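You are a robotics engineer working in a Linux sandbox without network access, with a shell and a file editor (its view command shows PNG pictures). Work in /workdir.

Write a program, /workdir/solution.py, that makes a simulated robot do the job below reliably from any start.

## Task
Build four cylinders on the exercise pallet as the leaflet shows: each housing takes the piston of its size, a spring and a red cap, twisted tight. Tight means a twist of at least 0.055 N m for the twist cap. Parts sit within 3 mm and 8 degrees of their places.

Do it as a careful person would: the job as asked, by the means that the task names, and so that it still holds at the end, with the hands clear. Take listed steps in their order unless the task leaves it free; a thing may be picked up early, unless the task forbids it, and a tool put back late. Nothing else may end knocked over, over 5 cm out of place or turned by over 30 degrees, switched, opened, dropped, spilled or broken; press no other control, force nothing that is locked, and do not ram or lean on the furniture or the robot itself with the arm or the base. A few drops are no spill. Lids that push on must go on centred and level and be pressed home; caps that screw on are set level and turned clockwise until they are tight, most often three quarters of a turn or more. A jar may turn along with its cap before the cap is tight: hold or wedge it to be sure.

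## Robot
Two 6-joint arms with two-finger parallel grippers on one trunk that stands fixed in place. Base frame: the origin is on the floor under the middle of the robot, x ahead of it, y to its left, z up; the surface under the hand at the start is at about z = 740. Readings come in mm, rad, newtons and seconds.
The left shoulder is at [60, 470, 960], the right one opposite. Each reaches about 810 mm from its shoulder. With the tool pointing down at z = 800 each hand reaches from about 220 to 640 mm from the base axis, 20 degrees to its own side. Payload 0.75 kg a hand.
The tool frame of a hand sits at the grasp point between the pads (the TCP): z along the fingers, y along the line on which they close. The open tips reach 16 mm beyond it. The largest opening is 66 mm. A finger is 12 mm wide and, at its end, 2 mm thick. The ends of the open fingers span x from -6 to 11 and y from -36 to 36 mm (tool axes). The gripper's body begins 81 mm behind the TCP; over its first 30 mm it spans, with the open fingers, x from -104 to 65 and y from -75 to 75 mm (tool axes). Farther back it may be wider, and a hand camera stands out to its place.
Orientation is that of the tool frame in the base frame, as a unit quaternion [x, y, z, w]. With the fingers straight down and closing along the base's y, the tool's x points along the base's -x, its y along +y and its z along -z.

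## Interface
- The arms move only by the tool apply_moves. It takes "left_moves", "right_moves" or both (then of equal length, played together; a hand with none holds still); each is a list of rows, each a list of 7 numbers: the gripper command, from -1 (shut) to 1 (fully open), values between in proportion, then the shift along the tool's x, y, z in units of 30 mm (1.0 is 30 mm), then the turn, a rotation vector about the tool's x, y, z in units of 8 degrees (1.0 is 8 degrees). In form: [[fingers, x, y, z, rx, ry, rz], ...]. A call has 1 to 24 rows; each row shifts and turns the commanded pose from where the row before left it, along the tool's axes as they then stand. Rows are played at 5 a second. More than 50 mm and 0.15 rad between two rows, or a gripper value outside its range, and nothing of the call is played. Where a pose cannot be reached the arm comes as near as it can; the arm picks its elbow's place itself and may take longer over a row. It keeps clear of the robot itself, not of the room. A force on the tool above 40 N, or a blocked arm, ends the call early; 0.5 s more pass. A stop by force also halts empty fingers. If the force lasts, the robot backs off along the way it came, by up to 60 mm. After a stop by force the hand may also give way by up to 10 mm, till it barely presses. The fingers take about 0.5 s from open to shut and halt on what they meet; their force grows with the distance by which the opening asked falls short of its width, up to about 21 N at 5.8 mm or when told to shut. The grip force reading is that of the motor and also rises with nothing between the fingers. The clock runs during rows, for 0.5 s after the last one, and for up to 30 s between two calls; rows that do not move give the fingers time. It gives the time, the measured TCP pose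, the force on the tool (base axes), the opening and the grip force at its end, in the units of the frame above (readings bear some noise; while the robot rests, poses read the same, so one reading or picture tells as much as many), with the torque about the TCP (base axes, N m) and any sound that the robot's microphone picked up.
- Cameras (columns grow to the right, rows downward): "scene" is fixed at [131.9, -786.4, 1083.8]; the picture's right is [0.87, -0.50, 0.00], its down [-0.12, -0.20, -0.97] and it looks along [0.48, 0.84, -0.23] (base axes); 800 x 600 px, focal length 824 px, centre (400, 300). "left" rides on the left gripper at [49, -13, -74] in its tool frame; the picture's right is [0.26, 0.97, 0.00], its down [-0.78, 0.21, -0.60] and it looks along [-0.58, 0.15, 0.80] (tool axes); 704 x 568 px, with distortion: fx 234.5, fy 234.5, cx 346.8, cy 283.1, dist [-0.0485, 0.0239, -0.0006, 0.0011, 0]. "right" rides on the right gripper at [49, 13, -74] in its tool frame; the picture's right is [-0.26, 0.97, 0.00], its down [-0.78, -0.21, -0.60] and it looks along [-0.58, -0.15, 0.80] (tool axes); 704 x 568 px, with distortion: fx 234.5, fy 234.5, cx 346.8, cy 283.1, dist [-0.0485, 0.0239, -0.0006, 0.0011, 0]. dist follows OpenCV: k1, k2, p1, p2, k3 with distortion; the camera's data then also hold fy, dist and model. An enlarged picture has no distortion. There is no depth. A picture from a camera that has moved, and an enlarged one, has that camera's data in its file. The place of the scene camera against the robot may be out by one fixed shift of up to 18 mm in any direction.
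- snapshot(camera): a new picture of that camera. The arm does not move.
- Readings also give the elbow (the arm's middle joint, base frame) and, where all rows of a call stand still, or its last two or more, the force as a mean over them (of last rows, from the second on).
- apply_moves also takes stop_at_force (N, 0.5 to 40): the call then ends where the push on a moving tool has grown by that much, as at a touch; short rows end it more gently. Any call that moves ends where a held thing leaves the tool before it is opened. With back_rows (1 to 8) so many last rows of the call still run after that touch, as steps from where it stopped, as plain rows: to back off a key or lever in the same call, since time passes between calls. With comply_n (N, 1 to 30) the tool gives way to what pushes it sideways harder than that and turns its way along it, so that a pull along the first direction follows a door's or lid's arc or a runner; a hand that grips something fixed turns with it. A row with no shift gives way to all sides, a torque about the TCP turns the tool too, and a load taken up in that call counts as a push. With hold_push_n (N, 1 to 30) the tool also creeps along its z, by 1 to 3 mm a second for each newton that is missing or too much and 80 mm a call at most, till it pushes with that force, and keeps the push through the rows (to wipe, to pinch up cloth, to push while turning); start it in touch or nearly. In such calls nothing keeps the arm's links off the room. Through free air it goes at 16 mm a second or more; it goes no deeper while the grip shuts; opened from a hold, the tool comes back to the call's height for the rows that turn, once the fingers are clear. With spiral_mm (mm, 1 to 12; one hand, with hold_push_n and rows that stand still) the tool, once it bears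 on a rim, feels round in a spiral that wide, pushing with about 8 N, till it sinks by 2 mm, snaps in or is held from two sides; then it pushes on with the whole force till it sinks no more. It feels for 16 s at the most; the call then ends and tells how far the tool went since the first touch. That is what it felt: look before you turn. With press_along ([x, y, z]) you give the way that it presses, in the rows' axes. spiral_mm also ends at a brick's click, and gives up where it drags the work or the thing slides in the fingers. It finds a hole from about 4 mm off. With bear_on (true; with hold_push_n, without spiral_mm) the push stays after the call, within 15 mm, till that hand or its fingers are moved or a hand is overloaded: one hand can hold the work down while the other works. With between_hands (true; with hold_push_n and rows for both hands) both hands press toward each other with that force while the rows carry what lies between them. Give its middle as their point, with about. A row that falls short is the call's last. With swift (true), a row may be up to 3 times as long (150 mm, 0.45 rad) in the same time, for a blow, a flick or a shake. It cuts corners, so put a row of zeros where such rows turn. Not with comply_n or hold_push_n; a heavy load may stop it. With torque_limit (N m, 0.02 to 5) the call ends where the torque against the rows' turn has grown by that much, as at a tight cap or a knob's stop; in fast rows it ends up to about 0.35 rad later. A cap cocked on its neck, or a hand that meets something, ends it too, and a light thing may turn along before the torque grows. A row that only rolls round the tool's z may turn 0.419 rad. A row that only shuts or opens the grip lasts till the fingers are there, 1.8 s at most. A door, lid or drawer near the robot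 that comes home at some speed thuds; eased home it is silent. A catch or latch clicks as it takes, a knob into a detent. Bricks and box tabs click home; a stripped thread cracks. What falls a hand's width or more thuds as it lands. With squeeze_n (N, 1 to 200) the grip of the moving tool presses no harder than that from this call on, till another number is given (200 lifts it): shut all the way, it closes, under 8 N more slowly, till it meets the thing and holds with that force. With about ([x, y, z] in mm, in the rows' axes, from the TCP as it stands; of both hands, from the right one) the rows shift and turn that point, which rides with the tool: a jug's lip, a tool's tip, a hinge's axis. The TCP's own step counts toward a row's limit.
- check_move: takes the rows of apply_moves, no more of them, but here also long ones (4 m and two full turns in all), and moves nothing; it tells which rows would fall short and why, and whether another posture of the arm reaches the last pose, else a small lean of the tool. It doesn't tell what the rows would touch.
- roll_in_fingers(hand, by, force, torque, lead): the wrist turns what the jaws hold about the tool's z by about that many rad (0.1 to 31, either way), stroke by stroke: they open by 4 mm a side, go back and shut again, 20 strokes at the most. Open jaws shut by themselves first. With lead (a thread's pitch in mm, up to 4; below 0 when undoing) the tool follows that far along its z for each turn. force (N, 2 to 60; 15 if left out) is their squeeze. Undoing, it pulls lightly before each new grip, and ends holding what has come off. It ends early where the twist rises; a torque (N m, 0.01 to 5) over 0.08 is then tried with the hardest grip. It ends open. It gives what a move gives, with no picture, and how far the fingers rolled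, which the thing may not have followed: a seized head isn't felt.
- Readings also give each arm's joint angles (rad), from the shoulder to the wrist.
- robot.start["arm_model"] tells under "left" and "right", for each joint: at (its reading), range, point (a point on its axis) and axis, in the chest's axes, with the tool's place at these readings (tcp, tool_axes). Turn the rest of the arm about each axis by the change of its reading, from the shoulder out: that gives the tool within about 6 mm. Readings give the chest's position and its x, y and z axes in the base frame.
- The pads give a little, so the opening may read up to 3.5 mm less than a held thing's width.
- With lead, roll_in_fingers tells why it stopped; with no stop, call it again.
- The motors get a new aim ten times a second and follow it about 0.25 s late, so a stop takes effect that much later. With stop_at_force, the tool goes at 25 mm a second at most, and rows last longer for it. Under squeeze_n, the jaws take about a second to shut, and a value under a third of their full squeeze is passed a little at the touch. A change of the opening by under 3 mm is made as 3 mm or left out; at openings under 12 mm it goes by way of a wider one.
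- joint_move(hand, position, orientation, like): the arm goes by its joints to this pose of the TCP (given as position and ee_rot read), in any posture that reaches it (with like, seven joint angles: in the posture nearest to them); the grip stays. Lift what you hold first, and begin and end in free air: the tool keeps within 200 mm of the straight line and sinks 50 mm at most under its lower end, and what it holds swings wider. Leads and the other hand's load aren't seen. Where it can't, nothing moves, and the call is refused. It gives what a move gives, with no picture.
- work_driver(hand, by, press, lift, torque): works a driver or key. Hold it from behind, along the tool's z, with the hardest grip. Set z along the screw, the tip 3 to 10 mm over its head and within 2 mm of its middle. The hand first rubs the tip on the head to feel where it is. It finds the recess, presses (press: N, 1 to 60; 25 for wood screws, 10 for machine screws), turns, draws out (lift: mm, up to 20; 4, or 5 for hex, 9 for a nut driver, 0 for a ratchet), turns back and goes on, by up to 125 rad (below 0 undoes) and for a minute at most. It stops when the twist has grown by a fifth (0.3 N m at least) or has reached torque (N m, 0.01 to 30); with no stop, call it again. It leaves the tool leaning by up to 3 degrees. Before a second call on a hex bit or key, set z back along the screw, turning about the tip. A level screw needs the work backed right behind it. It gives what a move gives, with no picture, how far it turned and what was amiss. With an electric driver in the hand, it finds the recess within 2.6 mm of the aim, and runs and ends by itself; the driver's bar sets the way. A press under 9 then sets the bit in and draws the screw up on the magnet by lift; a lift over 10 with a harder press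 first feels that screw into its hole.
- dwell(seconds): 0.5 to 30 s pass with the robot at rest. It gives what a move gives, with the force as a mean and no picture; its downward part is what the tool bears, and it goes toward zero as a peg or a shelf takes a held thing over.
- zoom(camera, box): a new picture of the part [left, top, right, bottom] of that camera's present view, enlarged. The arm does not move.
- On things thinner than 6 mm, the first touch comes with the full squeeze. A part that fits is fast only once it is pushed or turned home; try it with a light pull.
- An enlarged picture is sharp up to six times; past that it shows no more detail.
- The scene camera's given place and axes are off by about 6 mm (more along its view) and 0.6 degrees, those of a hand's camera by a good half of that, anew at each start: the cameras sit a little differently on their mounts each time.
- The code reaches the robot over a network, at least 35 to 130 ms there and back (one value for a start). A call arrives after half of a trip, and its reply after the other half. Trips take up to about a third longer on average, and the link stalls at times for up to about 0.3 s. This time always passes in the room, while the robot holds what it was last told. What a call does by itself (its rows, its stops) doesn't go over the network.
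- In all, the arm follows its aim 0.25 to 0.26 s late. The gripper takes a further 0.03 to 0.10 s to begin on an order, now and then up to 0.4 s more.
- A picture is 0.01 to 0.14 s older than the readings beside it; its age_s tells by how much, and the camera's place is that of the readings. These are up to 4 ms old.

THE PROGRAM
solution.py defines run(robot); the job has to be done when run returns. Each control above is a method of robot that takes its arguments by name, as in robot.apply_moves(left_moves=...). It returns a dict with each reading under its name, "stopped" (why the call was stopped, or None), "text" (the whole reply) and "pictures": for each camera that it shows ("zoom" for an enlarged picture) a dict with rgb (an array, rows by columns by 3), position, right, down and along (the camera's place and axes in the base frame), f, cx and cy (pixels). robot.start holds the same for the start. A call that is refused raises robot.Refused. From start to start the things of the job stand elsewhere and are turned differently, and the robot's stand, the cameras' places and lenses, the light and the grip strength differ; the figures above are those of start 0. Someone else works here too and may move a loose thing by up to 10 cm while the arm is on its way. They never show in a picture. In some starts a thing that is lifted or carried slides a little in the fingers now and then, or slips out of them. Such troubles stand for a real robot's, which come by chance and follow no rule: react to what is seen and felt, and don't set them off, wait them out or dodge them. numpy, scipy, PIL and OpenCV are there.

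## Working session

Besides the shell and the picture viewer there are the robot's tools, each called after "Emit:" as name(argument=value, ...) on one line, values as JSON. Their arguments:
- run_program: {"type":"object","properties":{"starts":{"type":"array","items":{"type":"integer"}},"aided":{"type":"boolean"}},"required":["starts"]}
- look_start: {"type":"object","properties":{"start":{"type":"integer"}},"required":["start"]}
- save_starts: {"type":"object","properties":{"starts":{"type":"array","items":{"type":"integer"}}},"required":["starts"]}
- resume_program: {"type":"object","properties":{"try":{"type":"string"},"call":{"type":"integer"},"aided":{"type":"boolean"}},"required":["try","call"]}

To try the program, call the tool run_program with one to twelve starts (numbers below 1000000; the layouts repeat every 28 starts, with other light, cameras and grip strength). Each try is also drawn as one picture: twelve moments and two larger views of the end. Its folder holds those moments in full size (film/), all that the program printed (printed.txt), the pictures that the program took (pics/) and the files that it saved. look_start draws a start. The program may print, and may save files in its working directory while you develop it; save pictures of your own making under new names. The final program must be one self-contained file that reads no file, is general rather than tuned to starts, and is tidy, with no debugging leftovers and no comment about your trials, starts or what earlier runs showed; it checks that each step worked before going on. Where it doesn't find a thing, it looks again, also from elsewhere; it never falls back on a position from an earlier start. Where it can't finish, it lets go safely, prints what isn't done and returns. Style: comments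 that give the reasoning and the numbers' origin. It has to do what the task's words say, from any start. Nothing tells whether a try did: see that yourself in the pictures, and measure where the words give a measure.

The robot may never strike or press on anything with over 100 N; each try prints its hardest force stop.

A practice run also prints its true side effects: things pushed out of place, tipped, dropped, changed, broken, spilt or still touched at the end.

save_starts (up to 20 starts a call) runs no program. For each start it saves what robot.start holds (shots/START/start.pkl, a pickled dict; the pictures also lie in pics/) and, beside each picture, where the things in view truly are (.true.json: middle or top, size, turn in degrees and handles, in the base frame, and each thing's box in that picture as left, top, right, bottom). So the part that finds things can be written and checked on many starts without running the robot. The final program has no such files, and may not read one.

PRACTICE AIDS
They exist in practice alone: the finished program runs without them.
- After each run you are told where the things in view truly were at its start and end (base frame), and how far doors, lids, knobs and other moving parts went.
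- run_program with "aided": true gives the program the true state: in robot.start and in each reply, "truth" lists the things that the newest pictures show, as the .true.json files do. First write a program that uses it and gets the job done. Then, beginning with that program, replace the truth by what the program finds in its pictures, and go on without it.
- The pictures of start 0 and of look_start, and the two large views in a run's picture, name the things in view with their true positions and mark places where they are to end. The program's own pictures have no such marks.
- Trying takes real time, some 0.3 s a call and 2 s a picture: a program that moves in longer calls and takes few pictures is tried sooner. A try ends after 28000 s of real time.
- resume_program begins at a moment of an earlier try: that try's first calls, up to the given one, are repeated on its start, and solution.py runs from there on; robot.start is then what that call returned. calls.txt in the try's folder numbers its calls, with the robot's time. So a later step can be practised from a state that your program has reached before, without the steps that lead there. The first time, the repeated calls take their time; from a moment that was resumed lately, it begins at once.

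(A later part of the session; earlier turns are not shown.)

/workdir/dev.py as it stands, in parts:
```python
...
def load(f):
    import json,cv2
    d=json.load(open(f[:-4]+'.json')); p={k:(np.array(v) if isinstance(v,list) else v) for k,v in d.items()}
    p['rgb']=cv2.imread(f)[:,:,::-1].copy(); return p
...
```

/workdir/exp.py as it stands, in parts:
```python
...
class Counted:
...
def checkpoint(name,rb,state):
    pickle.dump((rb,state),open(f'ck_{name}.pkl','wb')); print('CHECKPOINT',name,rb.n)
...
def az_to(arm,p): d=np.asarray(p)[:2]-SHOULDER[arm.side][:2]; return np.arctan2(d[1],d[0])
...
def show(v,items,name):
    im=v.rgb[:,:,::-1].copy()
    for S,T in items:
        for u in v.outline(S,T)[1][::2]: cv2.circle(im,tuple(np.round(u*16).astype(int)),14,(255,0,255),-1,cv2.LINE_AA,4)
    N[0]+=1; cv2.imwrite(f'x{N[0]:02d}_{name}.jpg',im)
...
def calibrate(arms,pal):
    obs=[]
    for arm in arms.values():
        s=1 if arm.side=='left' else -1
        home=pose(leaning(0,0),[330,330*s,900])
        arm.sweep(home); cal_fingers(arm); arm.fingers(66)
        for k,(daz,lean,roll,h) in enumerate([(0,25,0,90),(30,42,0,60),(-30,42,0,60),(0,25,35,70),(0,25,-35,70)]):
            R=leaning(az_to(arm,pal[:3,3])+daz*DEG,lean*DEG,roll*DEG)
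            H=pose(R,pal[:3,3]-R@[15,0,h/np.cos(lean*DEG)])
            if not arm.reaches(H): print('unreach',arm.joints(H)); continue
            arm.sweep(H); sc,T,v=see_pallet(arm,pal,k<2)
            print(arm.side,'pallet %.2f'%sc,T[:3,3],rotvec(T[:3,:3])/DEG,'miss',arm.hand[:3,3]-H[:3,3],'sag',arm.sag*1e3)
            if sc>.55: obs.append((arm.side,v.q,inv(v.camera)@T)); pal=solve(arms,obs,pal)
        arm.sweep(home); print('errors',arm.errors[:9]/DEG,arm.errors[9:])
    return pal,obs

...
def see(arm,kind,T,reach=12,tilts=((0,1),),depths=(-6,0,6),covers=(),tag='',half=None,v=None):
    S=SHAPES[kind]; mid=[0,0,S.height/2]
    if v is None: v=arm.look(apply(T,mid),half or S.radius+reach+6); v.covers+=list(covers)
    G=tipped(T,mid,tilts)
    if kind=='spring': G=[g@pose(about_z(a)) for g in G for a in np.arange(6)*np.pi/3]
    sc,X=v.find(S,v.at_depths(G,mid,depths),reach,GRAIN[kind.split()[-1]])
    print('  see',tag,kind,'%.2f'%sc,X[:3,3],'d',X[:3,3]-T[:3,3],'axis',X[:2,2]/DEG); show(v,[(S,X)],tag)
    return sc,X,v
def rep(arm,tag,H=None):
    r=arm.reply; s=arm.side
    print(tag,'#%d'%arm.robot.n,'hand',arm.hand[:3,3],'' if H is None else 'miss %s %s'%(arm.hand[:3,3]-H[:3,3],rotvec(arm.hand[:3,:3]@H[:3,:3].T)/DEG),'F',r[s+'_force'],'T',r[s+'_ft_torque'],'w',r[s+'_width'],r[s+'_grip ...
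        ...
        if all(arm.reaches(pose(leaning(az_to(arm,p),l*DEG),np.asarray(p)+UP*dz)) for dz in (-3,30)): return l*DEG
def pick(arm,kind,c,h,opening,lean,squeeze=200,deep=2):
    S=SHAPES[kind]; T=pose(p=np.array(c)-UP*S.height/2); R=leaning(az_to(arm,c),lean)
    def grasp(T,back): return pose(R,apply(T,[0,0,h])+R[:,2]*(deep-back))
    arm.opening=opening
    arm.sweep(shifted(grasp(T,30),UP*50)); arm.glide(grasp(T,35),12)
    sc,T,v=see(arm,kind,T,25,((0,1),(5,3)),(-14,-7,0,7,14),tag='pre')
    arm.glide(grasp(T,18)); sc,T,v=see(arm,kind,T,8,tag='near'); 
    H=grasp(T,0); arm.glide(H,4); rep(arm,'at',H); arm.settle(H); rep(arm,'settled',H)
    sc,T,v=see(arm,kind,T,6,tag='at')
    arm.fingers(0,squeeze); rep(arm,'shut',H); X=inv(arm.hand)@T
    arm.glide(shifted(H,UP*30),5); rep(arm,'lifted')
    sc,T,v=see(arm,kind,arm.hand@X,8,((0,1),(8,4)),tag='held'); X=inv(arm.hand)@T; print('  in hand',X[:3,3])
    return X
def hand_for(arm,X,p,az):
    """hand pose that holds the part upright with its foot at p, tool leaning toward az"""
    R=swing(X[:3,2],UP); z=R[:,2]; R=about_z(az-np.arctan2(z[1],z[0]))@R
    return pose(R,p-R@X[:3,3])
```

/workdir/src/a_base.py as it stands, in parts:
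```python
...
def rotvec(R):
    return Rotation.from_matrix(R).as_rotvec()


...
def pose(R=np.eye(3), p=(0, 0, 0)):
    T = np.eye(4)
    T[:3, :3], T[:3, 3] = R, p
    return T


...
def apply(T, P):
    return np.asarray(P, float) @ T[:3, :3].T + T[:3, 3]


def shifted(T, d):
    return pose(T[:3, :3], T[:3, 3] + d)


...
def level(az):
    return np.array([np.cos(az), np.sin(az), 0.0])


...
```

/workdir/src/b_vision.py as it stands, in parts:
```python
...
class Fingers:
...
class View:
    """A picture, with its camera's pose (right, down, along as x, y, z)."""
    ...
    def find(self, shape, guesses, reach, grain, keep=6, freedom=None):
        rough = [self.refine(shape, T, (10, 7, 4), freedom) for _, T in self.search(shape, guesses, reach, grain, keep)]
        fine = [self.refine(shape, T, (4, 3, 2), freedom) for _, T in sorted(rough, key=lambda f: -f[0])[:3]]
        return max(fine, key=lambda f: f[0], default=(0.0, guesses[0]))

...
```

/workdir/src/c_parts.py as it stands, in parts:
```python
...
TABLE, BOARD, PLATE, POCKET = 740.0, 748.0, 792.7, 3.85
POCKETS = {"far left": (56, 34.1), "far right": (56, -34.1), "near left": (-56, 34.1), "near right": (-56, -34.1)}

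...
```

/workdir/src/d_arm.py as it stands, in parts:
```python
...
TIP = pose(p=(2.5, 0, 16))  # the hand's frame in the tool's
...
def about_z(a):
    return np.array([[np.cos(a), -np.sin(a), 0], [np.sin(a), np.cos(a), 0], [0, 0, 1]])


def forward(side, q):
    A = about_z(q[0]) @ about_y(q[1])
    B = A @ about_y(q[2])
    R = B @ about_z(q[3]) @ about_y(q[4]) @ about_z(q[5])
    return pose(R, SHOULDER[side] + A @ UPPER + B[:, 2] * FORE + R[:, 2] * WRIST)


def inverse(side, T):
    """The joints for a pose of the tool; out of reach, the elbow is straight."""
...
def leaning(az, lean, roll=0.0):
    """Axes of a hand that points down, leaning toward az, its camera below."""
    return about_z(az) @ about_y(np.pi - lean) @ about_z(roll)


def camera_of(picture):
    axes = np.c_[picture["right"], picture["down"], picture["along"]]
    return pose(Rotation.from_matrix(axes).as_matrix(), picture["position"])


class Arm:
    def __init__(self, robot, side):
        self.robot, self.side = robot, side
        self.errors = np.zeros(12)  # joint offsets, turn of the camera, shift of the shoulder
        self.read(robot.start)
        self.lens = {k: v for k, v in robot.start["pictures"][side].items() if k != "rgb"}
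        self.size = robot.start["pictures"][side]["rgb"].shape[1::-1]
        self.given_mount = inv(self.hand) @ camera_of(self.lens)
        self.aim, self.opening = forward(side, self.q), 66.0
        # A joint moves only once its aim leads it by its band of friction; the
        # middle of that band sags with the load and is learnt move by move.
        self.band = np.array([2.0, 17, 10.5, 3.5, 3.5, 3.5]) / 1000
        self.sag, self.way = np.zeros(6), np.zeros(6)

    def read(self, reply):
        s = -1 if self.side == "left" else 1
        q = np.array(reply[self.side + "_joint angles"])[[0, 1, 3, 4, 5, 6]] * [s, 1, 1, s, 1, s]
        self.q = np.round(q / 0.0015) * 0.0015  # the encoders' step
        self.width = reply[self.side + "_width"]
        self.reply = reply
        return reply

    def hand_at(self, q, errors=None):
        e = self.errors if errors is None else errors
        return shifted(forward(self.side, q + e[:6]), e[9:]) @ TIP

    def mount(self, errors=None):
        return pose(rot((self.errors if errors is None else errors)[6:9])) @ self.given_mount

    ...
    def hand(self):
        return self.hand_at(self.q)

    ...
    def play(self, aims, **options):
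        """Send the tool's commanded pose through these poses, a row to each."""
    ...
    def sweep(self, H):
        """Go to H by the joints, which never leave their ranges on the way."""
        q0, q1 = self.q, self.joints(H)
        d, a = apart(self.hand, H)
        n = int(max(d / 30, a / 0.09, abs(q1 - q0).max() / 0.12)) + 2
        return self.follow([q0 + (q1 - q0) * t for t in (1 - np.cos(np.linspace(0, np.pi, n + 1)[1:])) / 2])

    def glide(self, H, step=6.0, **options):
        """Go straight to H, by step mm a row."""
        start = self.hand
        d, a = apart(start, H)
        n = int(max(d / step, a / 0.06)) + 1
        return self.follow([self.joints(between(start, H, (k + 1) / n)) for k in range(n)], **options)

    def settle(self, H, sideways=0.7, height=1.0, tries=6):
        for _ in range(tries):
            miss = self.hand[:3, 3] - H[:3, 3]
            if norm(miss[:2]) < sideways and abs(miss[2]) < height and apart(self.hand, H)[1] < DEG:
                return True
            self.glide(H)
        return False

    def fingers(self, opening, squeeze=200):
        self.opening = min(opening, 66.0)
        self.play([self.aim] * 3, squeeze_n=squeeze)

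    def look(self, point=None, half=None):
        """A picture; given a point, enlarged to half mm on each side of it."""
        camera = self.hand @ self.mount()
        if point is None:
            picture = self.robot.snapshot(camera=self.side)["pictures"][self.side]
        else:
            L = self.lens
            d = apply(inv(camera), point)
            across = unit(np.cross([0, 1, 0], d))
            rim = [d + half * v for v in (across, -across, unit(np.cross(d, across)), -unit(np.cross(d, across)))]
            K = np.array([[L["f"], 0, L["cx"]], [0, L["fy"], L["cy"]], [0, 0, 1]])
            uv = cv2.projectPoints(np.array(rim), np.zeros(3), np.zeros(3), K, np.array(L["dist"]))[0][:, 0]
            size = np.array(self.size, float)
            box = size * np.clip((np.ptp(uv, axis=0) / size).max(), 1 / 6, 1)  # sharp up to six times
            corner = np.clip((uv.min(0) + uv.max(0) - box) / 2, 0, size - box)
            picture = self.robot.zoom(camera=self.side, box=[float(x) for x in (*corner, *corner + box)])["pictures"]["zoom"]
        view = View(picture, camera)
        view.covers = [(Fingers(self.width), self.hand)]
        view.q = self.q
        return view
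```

```bash
cd /workdir && cat > t19.py <<'E'
from exp import *
np.set_printoptions(precision=1,suppress=True,linewidth=220,formatter={'float':lambda x:'%6.1f'%x})
d=pickle.load(open('runs/017_start26/ctl.pkl','rb'))
c0=inverse('left',d[0][1]); print(c0*1000)
last=None
for i,x in enumerate(d):
    c=inverse('left',x[1]); q=x[2]
    if last is None or abs(q-last).max()>.002:
        rel=inv(d[0][1])@x[1]
        print(str(x[0]).ljust(2),'%3d'%((i-1)%56),'%6.1f'%(np.r_[rel[:3,3],rotvec(rel[:3,:3])*1e3][x[0]] if i else 0),(c-c0)*1e3,(q-c0)*1e3,'| %.1f %.1f %.1f'%tuple(x[1][:3,3]),'%.4f %.4f %.4f'%tuple(rotvec(x[1][:3,:3])))
    last=q
E
python3 t19.py
```

```text
[-722.2  505.2 1450.7   -0.0  749.3   -0.0]
sync  55    0.0 [   0.0    0.0    0.0    0.0    0.0    0.0] [  -0.8    7.8   -0.2   -1.5    8.2    3.0] | 480.0 100.0 900.0 0.9629 2.5497 -0.2135
0    1    0.6 [   0.0   -1.4    3.3   -0.0   -1.9    0.0] [  -0.8    9.3    8.8   -1.5    2.2    3.0] | 479.6 100.4 899.7 0.9629 2.5497 -0.2135
0    5    1.8 [   0.0   -4.2    9.9   -0.0   -5.7    0.0] [   0.7    9.3   14.8   -1.5   -2.3    4.5] | 478.8 101.1 899.2 0.9629 2.5497 -0.2135
0    6    2.1 [   0.0   -4.9   11.6   -0.0   -6.7    0.0] [   0.7   12.3   17.8   -3.0   -2.3    4.5] | 478.6 101.3 899.1 0.9629 2.5497 -0.2135
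0   10    3.3 [   0.0   -7.7   18.1   -0.0  -10.5    0.0] [   0.7    9.3   20.8   -1.5   -3.8    4.5] | 477.8 102.0 898.6 0.9629 2.5497 -0.2135
0   15    4.8 [   0.0  -11.1   26.3   -0.0  -15.2    0.0] [  -0.8    9.3   26.8   -1.5   -6.8    3.0] | 476.7 102.9 898.0 0.9629 2.5497 -0.2135
0   17    5.4 [   0.0  -12.5   29.5   -0.0  -17.1    0.0] [  -0.8    7.8   29.8   -1.5   -9.8    3.0] | 476.3 103.2 897.7 0.9629 2.5497 -0.2135
0   18    5.7 [   0.0  -13.2   31.2   -0.0  -18.0    0.0] [  -0.8    7.8   34.3   -1.5  -12.8    3.0] | 476.1 103.4 897.6 0.9629 2.5497 -0.2135
0   20    6.3 [   0.0  -14.5   34.4   -0.0  -19.9    0.0] [  -0.8    6.3   38.8   -1.5  -14.3    3.0] | 475.7 103.8 897.3 0.9629 2.5497 -0.2135
0   25    7.8 [   0.0  -17.9   42.5   -0.0  -24.6    0.0] [  -0.8    3.3   46.3   -1.5  -18.8    3.0] | 474.7 104.7 896.7 0.9629 2.5497 -0.2135
0   26    8.1 [   0.0  -18.6   44.1   -0.0  -25.5    0.0] [  -0.8    0.3   47.8   -1.5  -18.8    3.0] | 474.5 104.9 896.6 0.9629 2.5497 -0.2135
0   27    8.4 [   0.0  -19.3   45.7   -0.0  -26.4    0.0] [  -0.8    0.3   50.8   -1.5  -18.8    3.0] | 474.3 105.0 896.5 0.9629 2.5497 -0.2135
0   31    7.2 [   0.0  -16.6   39.2   -0.0  -22.7    0.0] [  -0.8   -1.2   47.8   -1.5  -18.8    3.0] | 475.1 104.3 897.0 0.9629 2.5497 -0.2135
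0   36    5.7 [   0.0  -13.2   31.2   -0.0  -18.0    0.0] [   0.7    0.3   43.3   -3.0  -15.8    4.5] | 476.1 103.4 897.6 0.9629 2.5497 -0.2135
0   40    4.5 [   0.0  -10.4   24.7   -0.0  -14.2    0.0] [   0.7    0.3   35.8   -3.0  -14.3    4.5] | 476.9 102.7 898.1 0.9629 2.5497 -0.2135
0   41    4.2 [   0.0   -9.7   23.0   -0.0  -13.3    0.0] [   0.7    3.3   35.8   -3.0  -12.8    4.5] | 477.1 102.5 898.2 0.9629 2.5497 -0.2135
0   42    3.9 [   0.0   -9.0   21.4   -0.0  -12.3    0.0] [   0.7    3.3   34.3   -3.0   -9.8    4.5] | 477.3 102.3 898.4 0.9629 2.5497 -0.2135
0   43    3.6 [   0.0   -8.4   19.8   -0.0  -11.4    0.0] [  -0.8    3.3   31.3   -1.5   -9.8    3.0] | 477.6 102.2 898.5 0.9629 2.5497 -0.2135
0   44    3.3 [   0.0   -7.7   18.1   -0.0  -10.5    0.0] [  -0.8    4.8   29.8   -1.5   -6.8    3.0] | 477.8 102.0 898.6 0.9629 2.5497 -0.2135
0   46    2.7 [   0.0   -6.3   14.8   -0.0   -8.6    0.0] [  -0.8    4.8   26.8   -1.5   -5.3    3.0] | 478.2 101.6 898.9 0.9629 2.5497 -0.2135
0   48    2.1 [   0.0   -4.9   11.6   -0.0   -6.7    0.0] [   0.7    6.3   22.3   -3.0   -3.8    4.5] | 478.6 101.3 899.1 0.9629 2.5497 -0.2135
0   50    1.5 [   0.0   -3.5    8.3   -0.0   -4.8    0.0] [   0.7    7.8   19.3   -3.0   -2.3    4.5] | 479.0 100.9 899.4 0.9629 2.5497 -0.2135
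0   53    0.6 [   0.0   -1.4    3.3   -0.0   -1.9    0.0] [   0.7    9.3   14.8   -3.0   -0.8    4.5] | 479.6 100.4 899.7 0.9629 2.5497 -0.2135
0   54    0.3 [   0.0   -0.7    1.7   -0.0   -1.0    0.0] [   0.7    9.3   11.8   -3.0    0.7    4.5] | 479.8 100.2 899.9 0.9629 2.5497 -0.2135
0   55    0.0 [   0.0    0.0    0.0    0.0    0.0    0.0] [  -0.8   12.3   10.3   -3.0    2.2    4.5] | 480.0 100.0 900.0 0.9629 2.5497 -0.2135
1    0    0.3 [   0.6    0.0   -0.0   -0.4    0.0    0.9] [   0.7   12.3    5.8   -3.0    5.2    4.5] | 480.2 100.2 900.0 0.9629 2.5497 -0.2135
1    2    0.9 [   1.9    0.0   -0.0   -1.2    0.0    2.6] [   0.7   12.3    2.8   -3.0    5.2    4.5] | 480.6 100.7 900.0 0.9629 2.5497 -0.2135
1    3    1.2 [   2.5    0.0   -0.0   -1.6    0.0    3.4] [   0.7   15.3    2.8   -3.0    5.2    4.5] | 480.8 100.9 900.0 0.9629 2.5497 -0.2135
1    4    1.5 [   3.2    0.0   -0.0   -2.0    0.0    4.3] [   0.7   15.3    1.3   -3.0    6.7    9.0] | 481.0 101.1 900.0 0.9629 2.5497 -0.2135
1    5    1.8 [   3.8    0.0   -0.0   -2.3    0.0    5.2] [   3.7   15.3    1.3   -3.0    6.7    9.0] | 481.2 101.4 900.0 0.9629 2.5497 -0.2135
1   12    3.9 [   8.2    0.1   -0.1   -5.1    0.1   11.2] [   6.7   16.8    5.8   -4.5    6.7   12.0] | 482.6 102.9 900.0 0.9629 2.5497 -0.2135
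1   13    4.2 [   8.8    0.1   -0.1   -5.5    0.1   12.0] [   6.7   16.8    5.8   -7.5    6.7   13.5] | 482.8 103.2 900.0 0.9629 2.5497 -0.2135
1   15    4.8 [  10.1    0.1   -0.1   -6.3    0.1   13.7] [   8.2   16.8    2.8   -7.5    6.7   16.5] | 483.2 103.6 900.0 0.9629 2.5497 -0.2135
1   17    5.4 [  11.4    0.1   -0.2   -7.0    0.1   15.5] [   9.7   16.8    5.8   -9.0    5.2   19.5] | 483.6 104.1 900.0 0.9629 2.5497 -0.2135
1   18    5.7 [  12.0    0.1   -0.2   -7.4    0.1   16.3] [  12.7   16.8    5.8   -9.0    5.2   21.0] | 483.8 104.3 900.0 0.9629 2.5497 -0.2135
1   20    6.3 [  13.3    0.1   -0.2   -8.2    0.1   18.0] [  12.7   16.8    2.8  -10.5    5.2   22.5] | 484.2 104.7 900.0 0.9629 2.5497 -0.2135
1   24    7.5 [  15.8    0.2   -0.3   -9.8    0.2   21.5] [  15.7   18.3    1.3  -10.5    6.7   24.0] | 485.0 105.6 900.0 0.9629 2.5497 -0.2135
1   27    8.4 [  17.7    0.2   -0.4  -11.0    0.3   24.0] [  17.2   18.3    1.3  -12.0    6.7   28.5] | 485.6 106.3 900.0 0.9629 2.5497 -0.2135
1   32    6.9 [  14.5    0.2   -0.3   -9.0    0.2   19.7] [  17.2   18.3    2.8  -12.0    6.7   25.5] | 484.6 105.2 900.0 0.9629 2.5497 -0.2135
1   34    6.3 [  13.3    0.1   -0.2   -8.2    0.1   18.0] [  17.2   18.3    5.8  -12.0    5.2   25.5] | 484.2 104.7 900.0 0.9629 2.5497 -0.2135
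1   35    6.0 [  12.6    0.1   -0.2   -7.8    0.1   17.2] [  15.7   18.3    5.8  -10.5    2.2   22.5] | 484.0 104.5 900.0 0.9629 2.5497 -0.2135
1   36    5.7 [  12.0    0.1   -0.2   -7.4    0.1   16.3] [  12.7   18.3    5.8  -10.5    2.2   21.0] | 483.8 104.3 900.0 0.9629 2.5497 -0.2135
1   42    3.9 [   8.2    0.1   -0.1   -5.1    0.1   11.2] [  12.7   16.8    5.8   -9.0    2.2   16.5] | 482.6 102.9 900.0 0.9629 2.5497 -0.2135
1   44    3.3 [   6.9    0.0   -0.1   -4.3    0.0    9.4] [   9.7   16.8    5.8   -7.5    5.2   16.5] | 482.2 102.5 900.0 0.9629 2.5497 -0.2135
1   47    2.4 [   5.0    0.0   -0.0   -3.1    0.0    6.9] [   8.2   16.8    5.8   -7.5    5.2   13.5] | 481.6 101.8 900.0 0.9629 2.5497 -0.2135
1   48    2.1 [   4.4    0.0   -0.0   -2.7    0.0    6.0] [   8.2   16.8    2.8   -7.5    6.7   13.5] | 481.4 101.6 900.0 0.9629 2.5497 -0.2135
1   49    1.8 [   3.8    0.0   -0.0   -2.3    0.0    5.2] [   8.2   16.8    5.8   -4.5    6.7   12.0] | 481.2 101.4 900.0 0.9629 2.5497 -0.2135
1   52    0.9 [   1.9    0.0   -0.0   -1.2    0.0    2.6] [   5.2   15.3    5.8   -4.5    6.7    9.0] | 480.6 100.7 900.0 0.9629 2.5497 -0.2135
2    5    1.8 [  -0.0    4.5   -1.9    0.0   -2.6   -0.0] [   3.7   15.3    5.8   -3.0    2.2    7.5] | 480.6 99.5 898.4 0.9629 2.5497 -0.2135
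2    8    2.7 [  -0.0    6.8   -2.9    0.0   -3.9   -0.0] [   3.7   18.3    2.8   -3.0    0.7    7.5] | 480.9 99.2 897.6 0.9629 2.5497 -0.2135
2   10    3.3 [  -0.0    8.3   -3.5    0.0   -4.8   -0.0] [   0.7   19.8    1.3   -3.0    0.7    7.5] | 481.0 99.1 897.0 0.9629 2.5497 -0.2135
2   15    4.8 [  -0.0   12.1   -5.2    0.0   -7.0   -0.0] [   0.7   24.3   -0.2   -3.0   -0.8    7.5] | 481.5 98.7 895.6 0.9629 2.5497 -0.2135
2   17    5.4 [  -0.0   13.7   -5.8    0.0   -7.8   -0.0] [   0.7   25.8   -1.7   -3.0   -2.3    4.5] | 481.7 98.5 895.1 0.9629 2.5497 -0.2135
2   26    8.1 [  -0.0   20.5   -8.9    0.0  -11.7   -0.0] [   0.7   30.3    2.8   -3.0   -9.8    4.5] | 482.6 97.7 892.7 0.9629 2.5497 -0.2135
2   28    8.1 [  -0.0   20.5   -8.9    0.0  -11.7   -0.0] [   0.7   33.3   -0.2   -3.0   -6.8    4.5] | 482.6 97.7 892.7 0.9629 2.5497 -0.2135
2   40    4.5 [  -0.0   11.4   -4.8    0.0   -6.5   -0.0] [   0.7   30.3   -0.2   -1.5   -3.8    4.5] | 481.4 98.7 895.9 0.9629 2.5497 -0.2135
2   49    1.8 [  -0.0    4.5   -1.9    0.0   -2.6   -0.0] [   0.7   25.8    5.8   -3.0    0.7    4.5] | 480.6 99.5 898.4 0.9629 2.5497 -0.2135
2   53    0.6 [  -0.0    1.5   -0.6    0.0   -0.9   -0.0] [   0.7   21.3    8.8   -3.0    0.7    4.5] | 480.2 99.8 899.5 0.9629 2.5497 -0.2135
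3    4    7.5 [   3.2    0.0   -0.0  -13.0    0.1   12.3] [   0.7   18.3    5.8   -1.5    5.2    3.0] | 480.0 100.0 900.0 0.9657 2.5507 -0.2232
3    5    9.0 [   3.8    0.0   -0.0  -15.6    0.1   14.8] [   0.7   18.3    5.8  -13.5    6.7   10.5] | 480.0 100.0 900.0 0.9662 2.5508 -0.2251
3    6   10.5 [   4.4    0.0   -0.0  -18.2    0.1   17.3] [   0.7   18.3    2.8  -13.5    6.7   10.5] | 480.0 100.0 900.0 0.9668 2.5510 -0.2271
3    7   12.0 [   5.0    0.1   -0.0  -20.7    0.2   19.8] [   0.7   18.3    2.8  -16.5    8.2   10.5] | 480.0 100.0 900.0 0.9674 2.5512 -0.2290
3   10   16.5 [   6.9    0.1   -0.1  -28.5    0.3   27.2] [   0.7   16.8    5.8  -16.5    5.2   12.0] | 480.0 100.0 900.0 0.9690 2.5518 -0.2349
3   11   18.0 [   7.6    0.1   -0.1  -31.1    0.4   29.6] [   6.7   16.8    5.8  -37.5    5.2   37.5] | 480.0 100.0 900.0 0.9696 2.5519 -0.2368
3   14   22.5 [   9.5    0.2   -0.2  -38.9    0.6   37.0] [   8.2   16.8    8.8  -37.5    5.2   37.5] | 480.0 100.0 900.0 0.9712 2.5525 -0.2426
3   16   25.5 [  10.7    0.3   -0.2  -44.1    0.7   42.0] [   8.2   16.8    5.8  -37.5    5.2   37.5] | 480.0 100.0 900.0 0.9723 2.5528 -0.2465
3   17   27.0 [  11.3    0.3   -0.2  -46.6    0.8   44.4] [  12.7   16.8    5.8  -52.5    5.2   49.5] | 480.0 100.0 900.0 0.9729 2.5530 -0.2485
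3   24   37.5 [  15.7    0.5   -0.5  -64.7    1.6   61.6] [  15.7   16.8    5.8  -72.0    5.2   72.0] | 480.0 100.0 900.0 0.9767 2.5542 -0.2622
3   32   34.5 [  14.5    0.5   -0.4  -59.6    1.3   56.7] [  17.2   16.8    5.8  -58.5    2.2   55.5] | 480.0 100.0 900.0 0.9756 2.5538 -0.2582
3   34   31.5 [  13.2    0.4   -0.3  -54.4    1.1   51.8] [  15.7   16.8    8.8  -58.5    0.7   55.5] | 480.0 100.0 900.0 0.9745 2.5535 -0.2543
3   38   25.5 [  10.7    0.3   -0.2  -44.1    0.7   42.0] [  12.7   16.8    5.8  -43.5    9.7   43.5] | 480.0 100.0 900.0 0.9723 2.5528 -0.2465
3   40   22.5 [   9.5    0.2   -0.2  -38.9    0.6   37.0] [  12.7   16.8    2.8  -43.5    9.7   43.5] | 480.0 100.0 900.0 0.9712 2.5525 -0.2426
3   43   18.0 [   7.6    0.1   -0.1  -31.1    0.4   29.6] [   9.7   16.8    5.8  -33.0    5.2   34.5] | 480.0 100.0 900.0 0.9696 2.5519 -0.2368
3   45   15.0 [   6.3    0.1   -0.1  -25.9    0.2   24.7] [   9.7   16.8    5.8  -33.0    2.2   34.5] | 480.0 100.0 900.0 0.9685 2.5516 -0.2329
3   46   13.5 [   5.7    0.1   -0.1  -23.3    0.2   22.2] [   6.7   16.8    5.8  -24.0    2.2   25.5] | 480.0 100.0 900.0 0.9679 2.5514 -0.2310
3   47   12.0 [   5.0    0.1   -0.0  -20.7    0.2   19.8] [   6.7   16.8    8.8  -24.0    2.2   25.5] | 480.0 100.0 900.0 0.9674 2.5512 -0.2290
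3   50    7.5 [   3.2    0.0   -0.0  -13.0    0.1   12.3] [   5.2   16.8    8.8  -12.0    2.2   16.5] | 480.0 100.0 900.0 0.9657 2.5507 -0.2232
3   55   -0.0 [  -0.0    0.0   -0.0    0.0    0.0   -0.0] [   3.7   15.3    8.8    3.0    0.7   -3.0] | 480.0 100.0 900.0 0.9629 2.5497 -0.2135
4    0    1.5 [  -0.0    0.7   -1.7    0.0    2.5   -0.0] [   0.7   15.3    8.8    3.0    0.7   -3.0] | 480.0 100.0 900.0 0.9634 2.5511 -0.2128
4    1    3.0 [  -0.0    1.4   -3.3    0.0    4.9   -0.0] [   0.7   16.8    5.8    3.0    0.7   -4.5] | 480.0 100.0 900.0 0.9639 2.5524 -0.2122
4    2    4.5 [  -0.0    2.1   -5.0    0.0    7.4   -0.0] [   0.7   16.8    5.8    0.0    9.7    4.5] | 480.0 100.0 900.0 0.9644 2.5538 -0.2115
4    3    6.0 [  -0.0    2.8   -6.6    0.0    9.8   -0.0] [   0.7   16.8    2.8    0.0    9.7    4.5] | 480.0 100.0 900.0 0.9650 2.5551 -0.2109
4    6   10.5 [  -0.0    5.0  -11.6    0.0   17.2   -0.0] [   0.7   16.8   -0.2    0.0   21.7    4.5] | 480.0 100.0 900.0 0.9665 2.5592 -0.2090
4   10   16.5 [  -0.0    7.9  -18.4    0.0   27.0   -0.0] [   0.7   18.3   -6.2   -1.5   27.7    4.5] | 480.0 100.0 900.0 0.9686 2.5647 -0.2064
4   11   18.0 [  -0.0    8.6  -20.0    0.0   29.5   -0.0] [   0.7   18.3   -7.7   -1.5   27.7    7.5] | 480.0 100.0 900.0 0.9691 2.5660 -0.2057
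4   13   21.0 [  -0.0   10.0  -23.4    0.0   34.4   -0.0] [   0.7   19.8  -10.7   -1.5   38.2    7.5] | 480.0 100.0 900.0 0.9701 2.5687 -0.2044
4   15   24.0 [  -0.0   11.5  -26.8    0.0   39.3   -0.0] [   0.7   19.8  -15.2   -1.5   39.7    7.5] | 480.0 100.0 900.0 0.9711 2.5714 -0.2031
4   16   25.5 [  -0.0   12.3  -28.5    0.0   41.7   -0.0] [   0.7   21.3  -15.2   -1.5   44.2    7.5] | 480.0 100.0 900.0 0.9716 2.5728 -0.2024
4   17   27.0 [  -0.0   13.0  -30.2    0.0   44.2   -0.0] [   0.7   21.3  -19.7   -1.5   47.2    7.5] | 480.0 100.0 900.0 0.9721 2.5742 -0.2018
4   18   28.5 [  -0.0   13.7  -31.9    0.0   46.6   -0.0] [   0.7   24.3  -21.2   -1.5   48.7    7.5] | 480.0 100.0 900.0 0.9727 2.5755 -0.2011
4   20   31.5 [  -0.0   15.2  -35.3    0.0   51.6   -0.0] [   0.7   25.8  -24.2   -1.5   51.7    7.5] | 480.0 100.0 900.0 0.9737 2.5782 -0.1998
4   21   33.0 [  -0.0   16.0  -37.0    0.0   54.0   -0.0] [   0.7   25.8  -27.2   -1.5   51.7    7.5] | 480.0 100.0 900.0 0.9742 2.5796 -0.1992
4   23   36.0 [  -0.0   17.5  -40.4    0.0   58.9   -0.0] [   0.7   27.3  -27.2   -3.0   56.2    7.5] | 480.0 100.0 900.0 0.9752 2.5823 -0.1979
4   25   39.0 [  -0.0   19.0  -43.9    0.0   63.9   -0.0] [   0.7   27.3  -30.2   -3.0   60.7    7.5] | 480.0 100.0 900.0 0.9762 2.5850 -0.1965
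4   26   40.5 [  -0.0   19.8  -45.6    0.0   66.3   -0.0] [   0.7   28.8  -33.2   -3.0   68.2    7.5] | 480.0 100.0 900.0 0.9768 2.5864 -0.1959
4   27   42.0 [  -0.0   20.5  -47.3    0.0   68.8   -0.0] [   0.7   28.8  -36.2   -3.0   69.7    7.5] | 480.0 100.0 900.0 0.9773 2.5877 -0.1952
4   31   36.0 [  -0.0   17.5  -40.4    0.0   58.9   -0.0] [   0.7   33.3  -36.2   -3.0   69.7    7.5] | 480.0 100.0 900.0 0.9752 2.5823 -0.1979
4   32   34.5 [  -0.0   16.7  -38.7    0.0   56.5   -0.0] [   0.7   33.3  -39.2   -3.0   69.7    7.5] | 480.0 100.0 900.0 0.9747 2.5809 -0.1985
4   33   33.0 [  -0.0   16.0  -37.0    0.0   54.0   -0.0] [   0.7   33.3  -36.2   -3.0   62.2    9.0] | 480.0 100.0 900.0 0.9742 2.5796 -0.1992
4   35   30.0 [  -0.0   14.5  -33.6    0.0   49.1   -0.0] [   0.7   33.3  -31.7   -4.5   59.2    9.0] | 480.0 100.0 900.0 0.9732 2.5769 -0.2005
4   37   27.0 [  -0.0   13.0  -30.2    0.0   44.2   -0.0] [   3.7   33.3  -22.7   -7.5   42.7   10.5] | 480.0 100.0 900.0 0.9721 2.5742 -0.2018
4   39   24.0 [  -0.0   11.5  -26.8    0.0   39.3   -0.0] [   3.7   30.3  -21.2   -7.5   41.2   10.5] | 480.0 100.0 900.0 0.9711 2.5714 -0.2031
4   44   16.5 [  -0.0    7.9  -18.4    0.0   27.0   -0.0] [   3.7   28.8  -15.2   -7.5   30.7   10.5] | 480.0 100.0 900.0 0.9686 2.5647 -0.2064
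4   49    9.0 [  -0.0    4.3  -10.0    0.0   14.7   -0.0] [   3.7   27.3  -10.7    0.0   20.2    7.5] | 480.0 100.0 900.0 0.9660 2.5579 -0.2096
4   52    4.5 [  -0.0    2.1   -5.0    0.0    7.4   -0.0] [   0.7   25.8    1.3   -1.5    8.2    4.5] | 480.0 100.0 900.0 0.9644 2.5538 -0.2115
4   53    3.0 [  -0.0    1.4   -3.3    0.0    4.9   -0.0] [   3.7   24.3    2.8   -1.5    8.2    4.5] | 480.0 100.0 900.0 0.9639 2.5524 -0.2122
4   54    1.5 [  -0.0    0.7   -1.7    0.0    2.5   -0.0] [   3.7   21.3    5.8   -1.5    8.2    4.5] | 480.0 100.0 900.0 0.9634 2.5511 -0.2128
5    2    4.5 [  -0.0    0.0   -0.0    0.0    0.0    4.5] [   0.7   19.8    5.8   -3.0    5.2    4.5] | 480.0 100.0 900.0 0.9685 2.5473 -0.2122
5    5    9.0 [  -0.0    0.0   -0.0    0.0    0.0    9.0] [   0.7   18.3    5.8    1.5    6.7    9.0] | 480.0 100.0 900.0 0.9742 2.5449 -0.2109
5    6   10.5 [  -0.0    0.0   -0.0    0.0    0.0   10.5] [   0.7   18.3    1.3    1.5    8.2    9.0] | 480.0 100.0 900.0 0.9761 2.5441 -0.2105
5   10   16.5 [  -0.0    0.0   -0.0    0.0    0.0   16.5] [  -0.8   18.3    1.3   -1.5    9.7   16.5] | 480.0 100.0 900.0 0.9836 2.5408 -0.2087
5   14   22.5 [  -0.0    0.0   -0.0    0.0    0.0   22.5] [  -0.8   18.3    1.3    1.5    8.2   19.5] | 480.0 100.0 900.0 0.9911 2.5376 -0.2070
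5   20   31.5 [  -0.0    0.0   -0.0    0.0    0.0   31.5] [  -0.8   16.8    5.8   -3.0    6.7   33.0] | 480.0 100.0 900.0 1.0023 2.5326 -0.2044
5   22   34.5 [  -0.0    0.0   -0.0    0.0    0.0   34.5] [  -0.8   16.8    5.8   -1.5    6.7   37.5] | 480.0 100.0 900.0 1.0060 2.5310 -0.2035
5   23   36.0 [  -0.0    0.0   -0.0    0.0    0.0   36.0] [  -0.8   16.8    5.8   -3.0    2.2   40.5] | 480.0 100.0 900.0 1.0079 2.5301 -0.2031
5   25   39.0 [  -0.0    0.0   -0.0    0.0    0.0   39.0] [   0.7   16.8    8.8   -3.0    2.2   40.5] | 480.0 100.0 900.0 1.0117 2.5285 -0.2023
5   26   40.5 [  -0.0    0.0   -0.0    0.0    0.0   40.5] [   0.7   16.8    8.8    0.0    2.2   43.5] | 480.0 100.0 900.0 1.0135 2.5276 -0.2018
5   27   42.0 [  -0.0    0.0   -0.0    0.0    0.0   42.0] [   0.7   15.3    5.8    0.0    2.2   43.5] | 480.0 100.0 900.0 1.0154 2.5268 -0.2014
5   28   40.5 [  -0.0    0.0   -0.0    0.0    0.0   40.5] [   0.7   15.3    8.8    0.0    2.2   43.5] | 480.0 100.0 900.0 1.0135 2.5276 -0.2018
5   31   36.0 [  -0.0    0.0   -0.0    0.0    0.0   36.0] [   0.7   15.3    5.8    0.0    2.2   43.5] | 480.0 100.0 900.0 1.0079 2.5301 -0.2031
5   33   33.0 [  -0.0    0.0   -0.0    0.0    0.0   33.0] [  -0.8   15.3    5.8    3.0   -0.8   30.0] | 480.0 100.0 900.0 1.0042 2.5318 -0.2040
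5   34   31.5 [  -0.0    0.0   -0.0    0.0    0.0   31.5] [  -0.8   15.3    8.8    3.0   -0.8   30.0] | 480.0 100.0 900.0 1.0023 2.5326 -0.2044
5   39   24.0 [  -0.0    0.0   -0.0    0.0    0.0   24.0] [  -0.8   15.3   11.8   -3.0   -2.3   30.0] | 480.0 100.0 900.0 0.9930 2.5367 -0.2066
5   42   19.5 [  -0.0    0.0   -0.0    0.0    0.0   19.5] [  -0.8   15.3   13.3   -3.0   -3.8   25.5] | 480.0 100.0 900.0 0.9873 2.5392 -0.2079
5   45   15.0 [  -0.0    0.0   -0.0    0.0    0.0   15.0] [  -0.8   12.3   14.8    0.0   -5.3   16.5] | 480.0 100.0 900.0 0.9817 2.5416 -0.2092
5   47   12.0 [  -0.0    0.0   -0.0    0.0    0.0   12.0] [  -0.8   12.3   17.8    0.0   -6.8   16.5] | 480.0 100.0 900.0 0.9779 2.5433 -0.2100
5   50    7.5 [  -0.0    0.0   -0.0    0.0    0.0    7.5] [  -0.8   12.3   17.8    3.0   -6.8    4.5] | 480.0 100.0 900.0 0.9723 2.5457 -0.2113
5   52    4.5 [  -0.0    0.0   -0.0    0.0    0.0    4.5] [  -0.8   12.3   14.8    3.0   -5.3    4.5] | 480.0 100.0 900.0 0.9685 2.5473 -0.2122
5   55   -0.0 [  -0.0    0.0   -0.0    0.0    0.0   -0.0] [  -0.8   12.3   11.8    7.5    0.7   -4.5] | 480.0 100.0 900.0 0.9629 2.5497 -0.2135
```

```bash
cd /workdir && python3 - <<'E'
s=open('src/d_arm.py').read()
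s=s.replace('''        view = View(picture, camera)
        view.covers = [(Fingers(self.width), self.hand)]
        view.q = self.q
''','''        # The joints creep; the picture tells where they were when it was taken.
        q = inverse(self.side, camera_of(picture) @ inv(self.read_mount))
        view = View(picture, self.hand_at(q) @ self.mount())
        view.q, view.hand = q, self.hand_at(q)
        view.covers = [(Fingers(self.width), view.hand)]
''')
s=s.replace('''        self.given_mount = inv(self.hand) @ camera_of(self.lens)
''','''        self.read_mount = inv(forward(side, self.q)) @ camera_of(self.lens)
        self.given_mount = inv(TIP) @ self.read_mount
''')
s=s.replace('''    def settle(self''','''    def shift(self, d, step=3.0, **options):
        n = int(norm(d) / step) + 1
        return self.play([shifted(self.aim, np.multiply(d, (k + 1) / n)) for k in range(n)], **options)

    def settle(self''')
open('src/d_arm.py','w').write(s)
E
cat > solution.py <<'E'
import sys; sys.path.insert(0,'/workdir')
from exp import *
def run(robot):
    rb=Counted(robot); L=Arm(rb,'left'); data=[]
    rng=np.random.default_rng(1)
    for P,lean in (([464,69,860],20),([464,1,860],30),([576,1,860],42),([576,69,860],35),([480,300,860],20)):
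      for mode,(ro,la) in enumerate(((.4,.2),(.7,.3),(0,0),(.4,0))):
        out=[]
        for i in range(5):
            p=P+rng.uniform(-5,5,3); az=az_to(L,p); R=leaning(az+rng.uniform(-.2,.2),lean*DEG); H=pose(R,p)
            d=-UP+ro*level(az)+la*level(az+np.pi/2)
            L.sweep(shifted(H,-d*60+rng.uniform(-20,20,3)))
            L.sag=np.array([0,-18,-5,0,-3,0])/1e3
            L.glide(shifted(H,-d*30),6)
            e=[]
            for rem,wait in ((16,3),(6,0),(0,0)):
                L.shift(p-d*rem-L.hand[:3,3]); e.append(about_z(-az)@(L.hand[:3,3]-p+d*rem))
                if wait: before=L.hand[:3,3]; L.read(rb.dwell(seconds=wait)); e.append(about_z(-az)@(L.hand[:3,3]-before)); L.q=L.q if False else q0 if False else L.q
            out.append(np.concatenate(e))
        out=np.array(out); data.append(out)
        print(P,lean,'J3 %.2f'%L.q[2],ro,la,'mean',out.mean(0).round(1),'sd',out.std(0).round(1))
E
```

```text
(no output)
```

Emit:
run_program(starts=[26])

```text
start 26: the program ran to its end; ended at 1224 s after 600 calls; force stops 0; side effects: none; picture: runs/018_start26/film.png
truly, at the start (base frame, mm): narrow housing middle [600.0, 300.0, 760.0], turned -179.0 degrees; narrow piston middle [486.0, 313.0, 760.0], turned 21.0 degrees; piston spring middle [540.0, -155.0, 756.0], turned 30.0 degrees; wide housing middle [600.0, 168.0, 760.0], turned 167.0 degrees; wide piston middle [478.0, 186.0, 760.0], turned -10.0 degrees; piston spring middle [560.0, -365.0, 756.0], turned 165.0 degrees; wide housing middle [631.0, 399.0, 760.0], turned 124.0 degrees; wide piston middle [472.0, 395.0, 760.0], turned -10.0 degrees; piston spring middle [489.0, -248.0, 756.0], turned -163.0 degrees; wide housing middle [459.0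, 251.0, 759.0], turned 5.0 degrees; wide piston middle [551.0, 247.0, 760.0], turned 45.0 degrees; piston spring middle [420.0, -209.0, 748.0], turned 55.0 degrees; twist cap middle [610.0, -126.0, 762.0], turned -90.0 degrees; twist cap middle [610.0, -195.0, 762.0], turned -65.0 degrees; twist cap middle [610.0, -265.0, 762.0], turned -40.0 degrees; twist cap middle [610.0, -334.0, 762.0], turned -15.0 degrees
truly, at the end (base frame, mm): narrow housing middle [600.0, 300.0, 760.0], turned -179.0 degrees; narrow piston middle [486.0, 313.0, 760.0], turned 21.0 degrees; piston spring middle [540.0, -155.0, 756.0], turned 30.0 degrees; wide housing middle [600.0, 168.0, 760.0], turned 167.0 degrees; wide piston middle [478.0, 186.0, 760.0], turned -10.0 degrees; piston spring middle [560.0, -365.0, 756.0], turned 165.0 degrees; wide housing middle [631.0, 399.0, 760.0], turned 124.0 degrees; wide piston middle [472.0, 395.0, 760.0], turned -10.0 degrees; piston spring middle [489.0, -248.0, 756.0], turned -163.0 degrees; wide housing middle [459.0, 251.0, 759.0], turned 5.0 degrees; wide piston middle [551.0, 247.0, 760.0], turned 45.0 degrees; piston spring middle [420.0, -209.0, 748.0], turned 55.0 degrees; twist cap middle [610.0, -126.0, 762.0], turned -90.0 degrees; twist cap middle [610.0, -195.0, 762.0], turned -65.0 degrees; twist cap middle [610.0, -265.0, 762.0], turned -40.0 degrees; twist cap middle [610.0, -334.0, 762.0], turned -15.0 degrees
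-0.  -1.2] sd [1.9 0.2 1.7 0.3 0.3 0.7 2.1 0.8 3.3 1.  0.7 1.5]
[464, 1, 860] 30 J3 1.29 0.4 0.2 mean [-0.3  0.1 -0.9  0.1 -0.  -0.9 -0.7 -1.  -0.8 -0.6 -0.6 -0.2] sd [1.8 1.5 2.4 0.4 0.1 1.2 1.5 0.7 2.6 1.1 1.1 1.1]
[464, 1, 860] 30 J3 1.29 0.7 0.3 mean [-1.7 -0.7 -1.8  0.6  0.2 -0.2 -0.2  0.3  0.2  0.4 -0.2  0.2] sd [1.8 1.1 2.7 0.4 0.5 1.  0.6 0.4 0.4 1.  0.8 0.6]
[464, 1, 860] 30 J3 1.28 0 0 mean [ 1.6 -1.2  5.7 -0.5  0.1 -1.6  1.2 -0.2  1.4 -1.  -0.4 -0.1] sd [1.  1.  6.7 0.3 0.2 0.8 1.  1.1 1.2 0.4 1.2 1.1]
[464, 1, 860] 30 J3 1.23 0.4 0 mean [ 1.8 -0.8  2.1 -0.   0.1 -0.5  0.2  0.1  0.4 -0.   0.2 -0.4] sd [1.5 0.8 2.3 0.  0.2 0.7 1.7 1.  1.8 1.2 0.8 0.5]
[576, 1, 860] 42 J3 0.94 0.4 0.2 mean [-0.7 -0.9 -1.3  0.7  0.2  0.4 -0.4 -0.6  0.2 -0.  -0.5 -1.1] sd [1.6 0.8 1.2 0.2 0.4 0.4 1.  0.7 1.2 1.  1.2 0.9]
[576, 1, 860] 42 J3 1.03 0.7 0.3 mean [-0.9 -0.3 -0.6  1.2  0.3  0.9 -0.5  0.1 -0.5 -0.1  0.   0.2] sd [0.7 0.9 0.3 0.4 0.6 0.7 0.5 1.2 0.7 0.3 0.5 1.1]
[576, 1, 860] 42 J3 0.97 0 0 mean [ 1.9 -0.2  5.2 -0.4  0.  -1.9  0.3  0.1 -0.8 -0.4  0.3 -1. ] sd [2.6 0.8 3.2 0.2 0.  0.9 1.7 1.3 2.9 0.6 1.  1.1]
[576, 1, 860] 42 J3 0.97 0.4 0 mean [-0.   0.4  2.4  0.4 -0.4  0.1 -0.5 -0.3  0.3  0.6 -0.7  0.1] sd [1.2 1.2 8.1 0.3 0.8 0.9 1.1 0.8 1.3 0.7 0.8 1.4]
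[576, 69, 860] 35 J3 1.12 0.4 0.2 mean [ 0.1 -0.4 -0.6  0.7  0.5 -0.1 -0.9 -0.   0.2 -0.4 -0.1 -0.7] sd [1.3 1.7 2.3 0.1 0.7 0.5 0.5 0.4 1.5 0.9 0.8 0.6]
[576, 69, 860] 35 J3 1.16 0.7 0.3 mean [ 0.2 -3.1 -0.5  0.8  0.2  0.5 -0.8 -0.2 -0.7 -0.1  0.1  0.5] sd [1.  2.3 2.1 0.2 0.4 1.  1.1 0.6 1.  0.9 0.9 0.6]
[576, 69, 860] 35 J3 1.18 0 0 mean [ 2.1 -1.4  1.6 -0.7  0.2 -2.1  1.   0.   1.3 -0.   0.4  0.6] sd [2.  0.9 1.9 0.2 0.4 0.8 0.4 0.7 1.  0.7 1.  1.7]
[576, 69, 860] 35 J3 1.14 0.4 0 mean [-1.2 -0.9 -0.2  0.3 -0.  -0.1 -1.1 -0.9 -1.1  1.  -0.1  0.7] sd [1.8 1.2 3.5 0.2 0.  0.6 0.8 1.1 0.9 0.8 1.1 0.6]
[480, 300, 860] 20 J3 1.88 0.4 0.2 mean [-4.5 -1.3 -4.1  0.4  0.1 -0.5 -1.2 -0.2 -0.8  0.4  0.3  0.2] sd [1.2 1.1 1.6 0.8 0.3 0.5 1.5 0.8 1.7 0.8 1.2 0.7]
[480, 300, 860] 20 J3 1.95 0.7 0.3 mean [-1.3 -0.6 -0.4  1.1  0.1  0.2 -0.8 -0.8 -0.3 -0.4  0.  -0.1] sd [1.6 1.1 1.6 0.4 0.3 0.3 0.6 0.6 0.5 0.8 0.3 0.8]
[480, 300, 860] 20 J3 1.90 0 0 mean [ 0.3 -0.8  2.2 -0.7  0.4 -0.7  0.8 -0.4  1.   1.  -0.5 -0.3] sd [0.7 0.7 4.  0.5 1.  0.5 0.4 0.3 1.1 1.1 0.4 1. ]
[480, 300, 860] 20 J3 1.88 0.4 0 mean [-3.8 -1.2 -3.3  1.2  0.5  0.5 -0.5 -0.3  0.5  0.9 -0.3  0.3] sd [2.3 0.4 2.5 0.5 0.4 0.7 1.9 0.8 1.4 0.9 0.8 0.6]
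```

```bash
cd /workdir && python3 - <<'E'
s=open('exp.py').read()
a=s.index('def pick(arm'); b=s.index('def hand_for')
s=s[:a]+'''SAG=np.array([0,-15,0,0,-2,0])/1e3
def slant(arm,p,ro=.6,la=.2):
    az=az_to(arm,p); return -UP+ro*level(az)+la*level(az+np.pi/2)
def go(arm,H,how='glide',step=6,**k):
    arm.sag=SAG.copy()
    return arm.sweep(H) if how=='sweep' else arm.glide(H,step,**k)
def to(arm,p,step=3): arm.shift(p-arm.hand[:3,3],step)
def pick(arm,kind,c,h,opening,lean,squeeze=200,deep=2):
    S=SHAPES[kind]; T=pose(p=np.array(c)-UP*S.height/2); R=leaning(az_to(arm,c),lean); d=slant(arm,c)
    def grasp(T,back): return pose(R,apply(T,[0,0,h])+R[:,2]*deep-d*back)
    arm.opening=opening
    go(arm,shifted(grasp(T,45),UP*30),'sweep'); go(arm,grasp(T,40))
    sc,T,v=see(arm,kind,T,25,((0,1),(5,3)),(-14,-7,0,7,14),tag='pre')
    to(arm,grasp(T,18)[:3,3],5); sc,T,v=see(arm,kind,T,8,tag='near')
    H=grasp(T,0); to(arm,grasp(T,7)[:3,3]); to(arm,H[:3,3]); rep(arm,'at',H)
    for k in range(3):
        if norm(arm.hand[:3,3]-H[:3,3])>1.2: to(arm,H[:3,3]); rep(arm,'again',H)
    arm.fingers(0,squeeze); rep(arm,'shut',H); X=inv(arm.hand)@T
    go(arm,shifted(arm.hand,UP*30),step=5); rep(arm,'lifted')
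    sc,T,v=see(arm,kind,arm.hand@X,8,((0,1),(8,4)),tag='held'); X=inv(v.hand)@T; print('  in hand',X[:3,3])
    return X
def insert(arm,kind,X,P,az,find,enter,depth):
    """P: foot's final place; find(view covers)->P; enter: height over P where it starts to engage"""
    S=SHAPES[kind]; d=slant(arm,P)
    go(arm,shifted(hand_for(arm,X,P+UP*enter-d*40,az),UP*10),'sweep'); go(arm,hand_for(arm,X,P+UP*enter-d*28,az))
    to(arm,hand_for(arm,X,P+UP*enter-d*12,az)[:3,3],4)
    def measure(tag):
        nonlocal X,P
        v=arm.look(apply(arm.hand@X,[0,0,0]),48)
        sc,T,v=see(arm,kind,v.hand@X,6,tag=tag,v=v); X=inv(v.hand)@T
        v.covers.append((S,T)); P=find(v,P); print('   off',T[:3,3]-P); return T[:3,3]-P
    def foot(): return (arm.hand@X)[:3,3]
    measure('hover')
    arm.shift(P+UP*enter-d*6-foot()); arm.shift(P+UP*enter-d*1-foot()); 
    for k in range(4):
        off=measure('enter')
        if norm(off[:2])<.8: break
        arm.shift(np.r_[-off[:2],min(0,enter-off[2])])
    arm.shift(UP*(enter-depth-off[2])); rep(arm,'down')
    off=measure('down')
    return X,P,off
'''+s[b:]
open('exp.py','w').write(s)
E
cat > solution.py <<'E'
import sys; sys.path.insert(0,'/workdir')
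from exp import *
def run(robot):
    rb=Counted(robot); arms={s:Arm(rb,s) for s in ('left','right')}; L=arms['left']
    arms['right'].sweep(pose(leaning(0,0),[330,-330,900]))
    pal,obs=calibrate(arms,pose(p=(520,35,PLATE)))
    checkpoint('cal',rb,(arms,pal,obs)); print('----')
    P=apply(pal,[*POCKETS['near right'],-POCKET]); lean=30*DEG
    X=pick(L,'wide housing',[600,168,760],15,56,lean); S=SHAPES['wide housing']
    go(L,shifted(L.hand,UP*60),step=12)
    az=az_to(L,P)
    def pocket(v,P):
        G=shifted(pal,P-apply(pal,[*POCKETS['near right'],-POCKET])); sc,Tp=v.find(PALLET,[G],8,1.0,freedom=3); show(v,[(PALLET,Tp)],'pal'); print('   pallet %.2f'%sc)
        return apply(Tp,[*POCKETS['near right'],-POCKET])
    X,P,off=insert(L,'wide housing',X,P,az,pocket,4,6)
    L.fingers(52); rep(L,'open'); go(L,shifted(L.hand,UP*30-L.hand[:3,2]*10))
    sc,Th,v=see(L,'wide housing',pose(p=P),8,((0,1),(8,6)),tag='placed')
    go(L,shifted(L.hand,UP*30),step=12)
    checkpoint('housing',rb,(arms,pal,obs,Th))
    X=pick(L,'wide piston',[551,247,760],19,30,lean); S2=SHAPES['wide piston']
    go(L,shifted(L.hand,UP*80),step=12)
    def bore(v,P):
        sc,T,v=see(L,'wide housing',pose(Th[:3,:3],P-UP*4),6,tag='target',v=v); return apply(T,[0,0,4])
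    X,P,off=insert(L,'wide piston',X,Th[:3,3]+UP*4,az,bore,20,10)
    L.fingers(16); rep(L,'open'); go(L,shifted(L.hand,UP*20-L.hand[:3,2]*5))
    sc,T,v=see(L,'wide piston',pose(p=P),8,covers=[(S,pose(p=P-UP*4))],tag='placed',half=30)
    go(L,shifted(L.hand,UP*40),step=12); go(L,pose(leaning(0,0),[330,330,900]),'sweep')
    checkpoint('piston',rb,(arms,pal,obs,Th))
E
```

```text
(no output)
```

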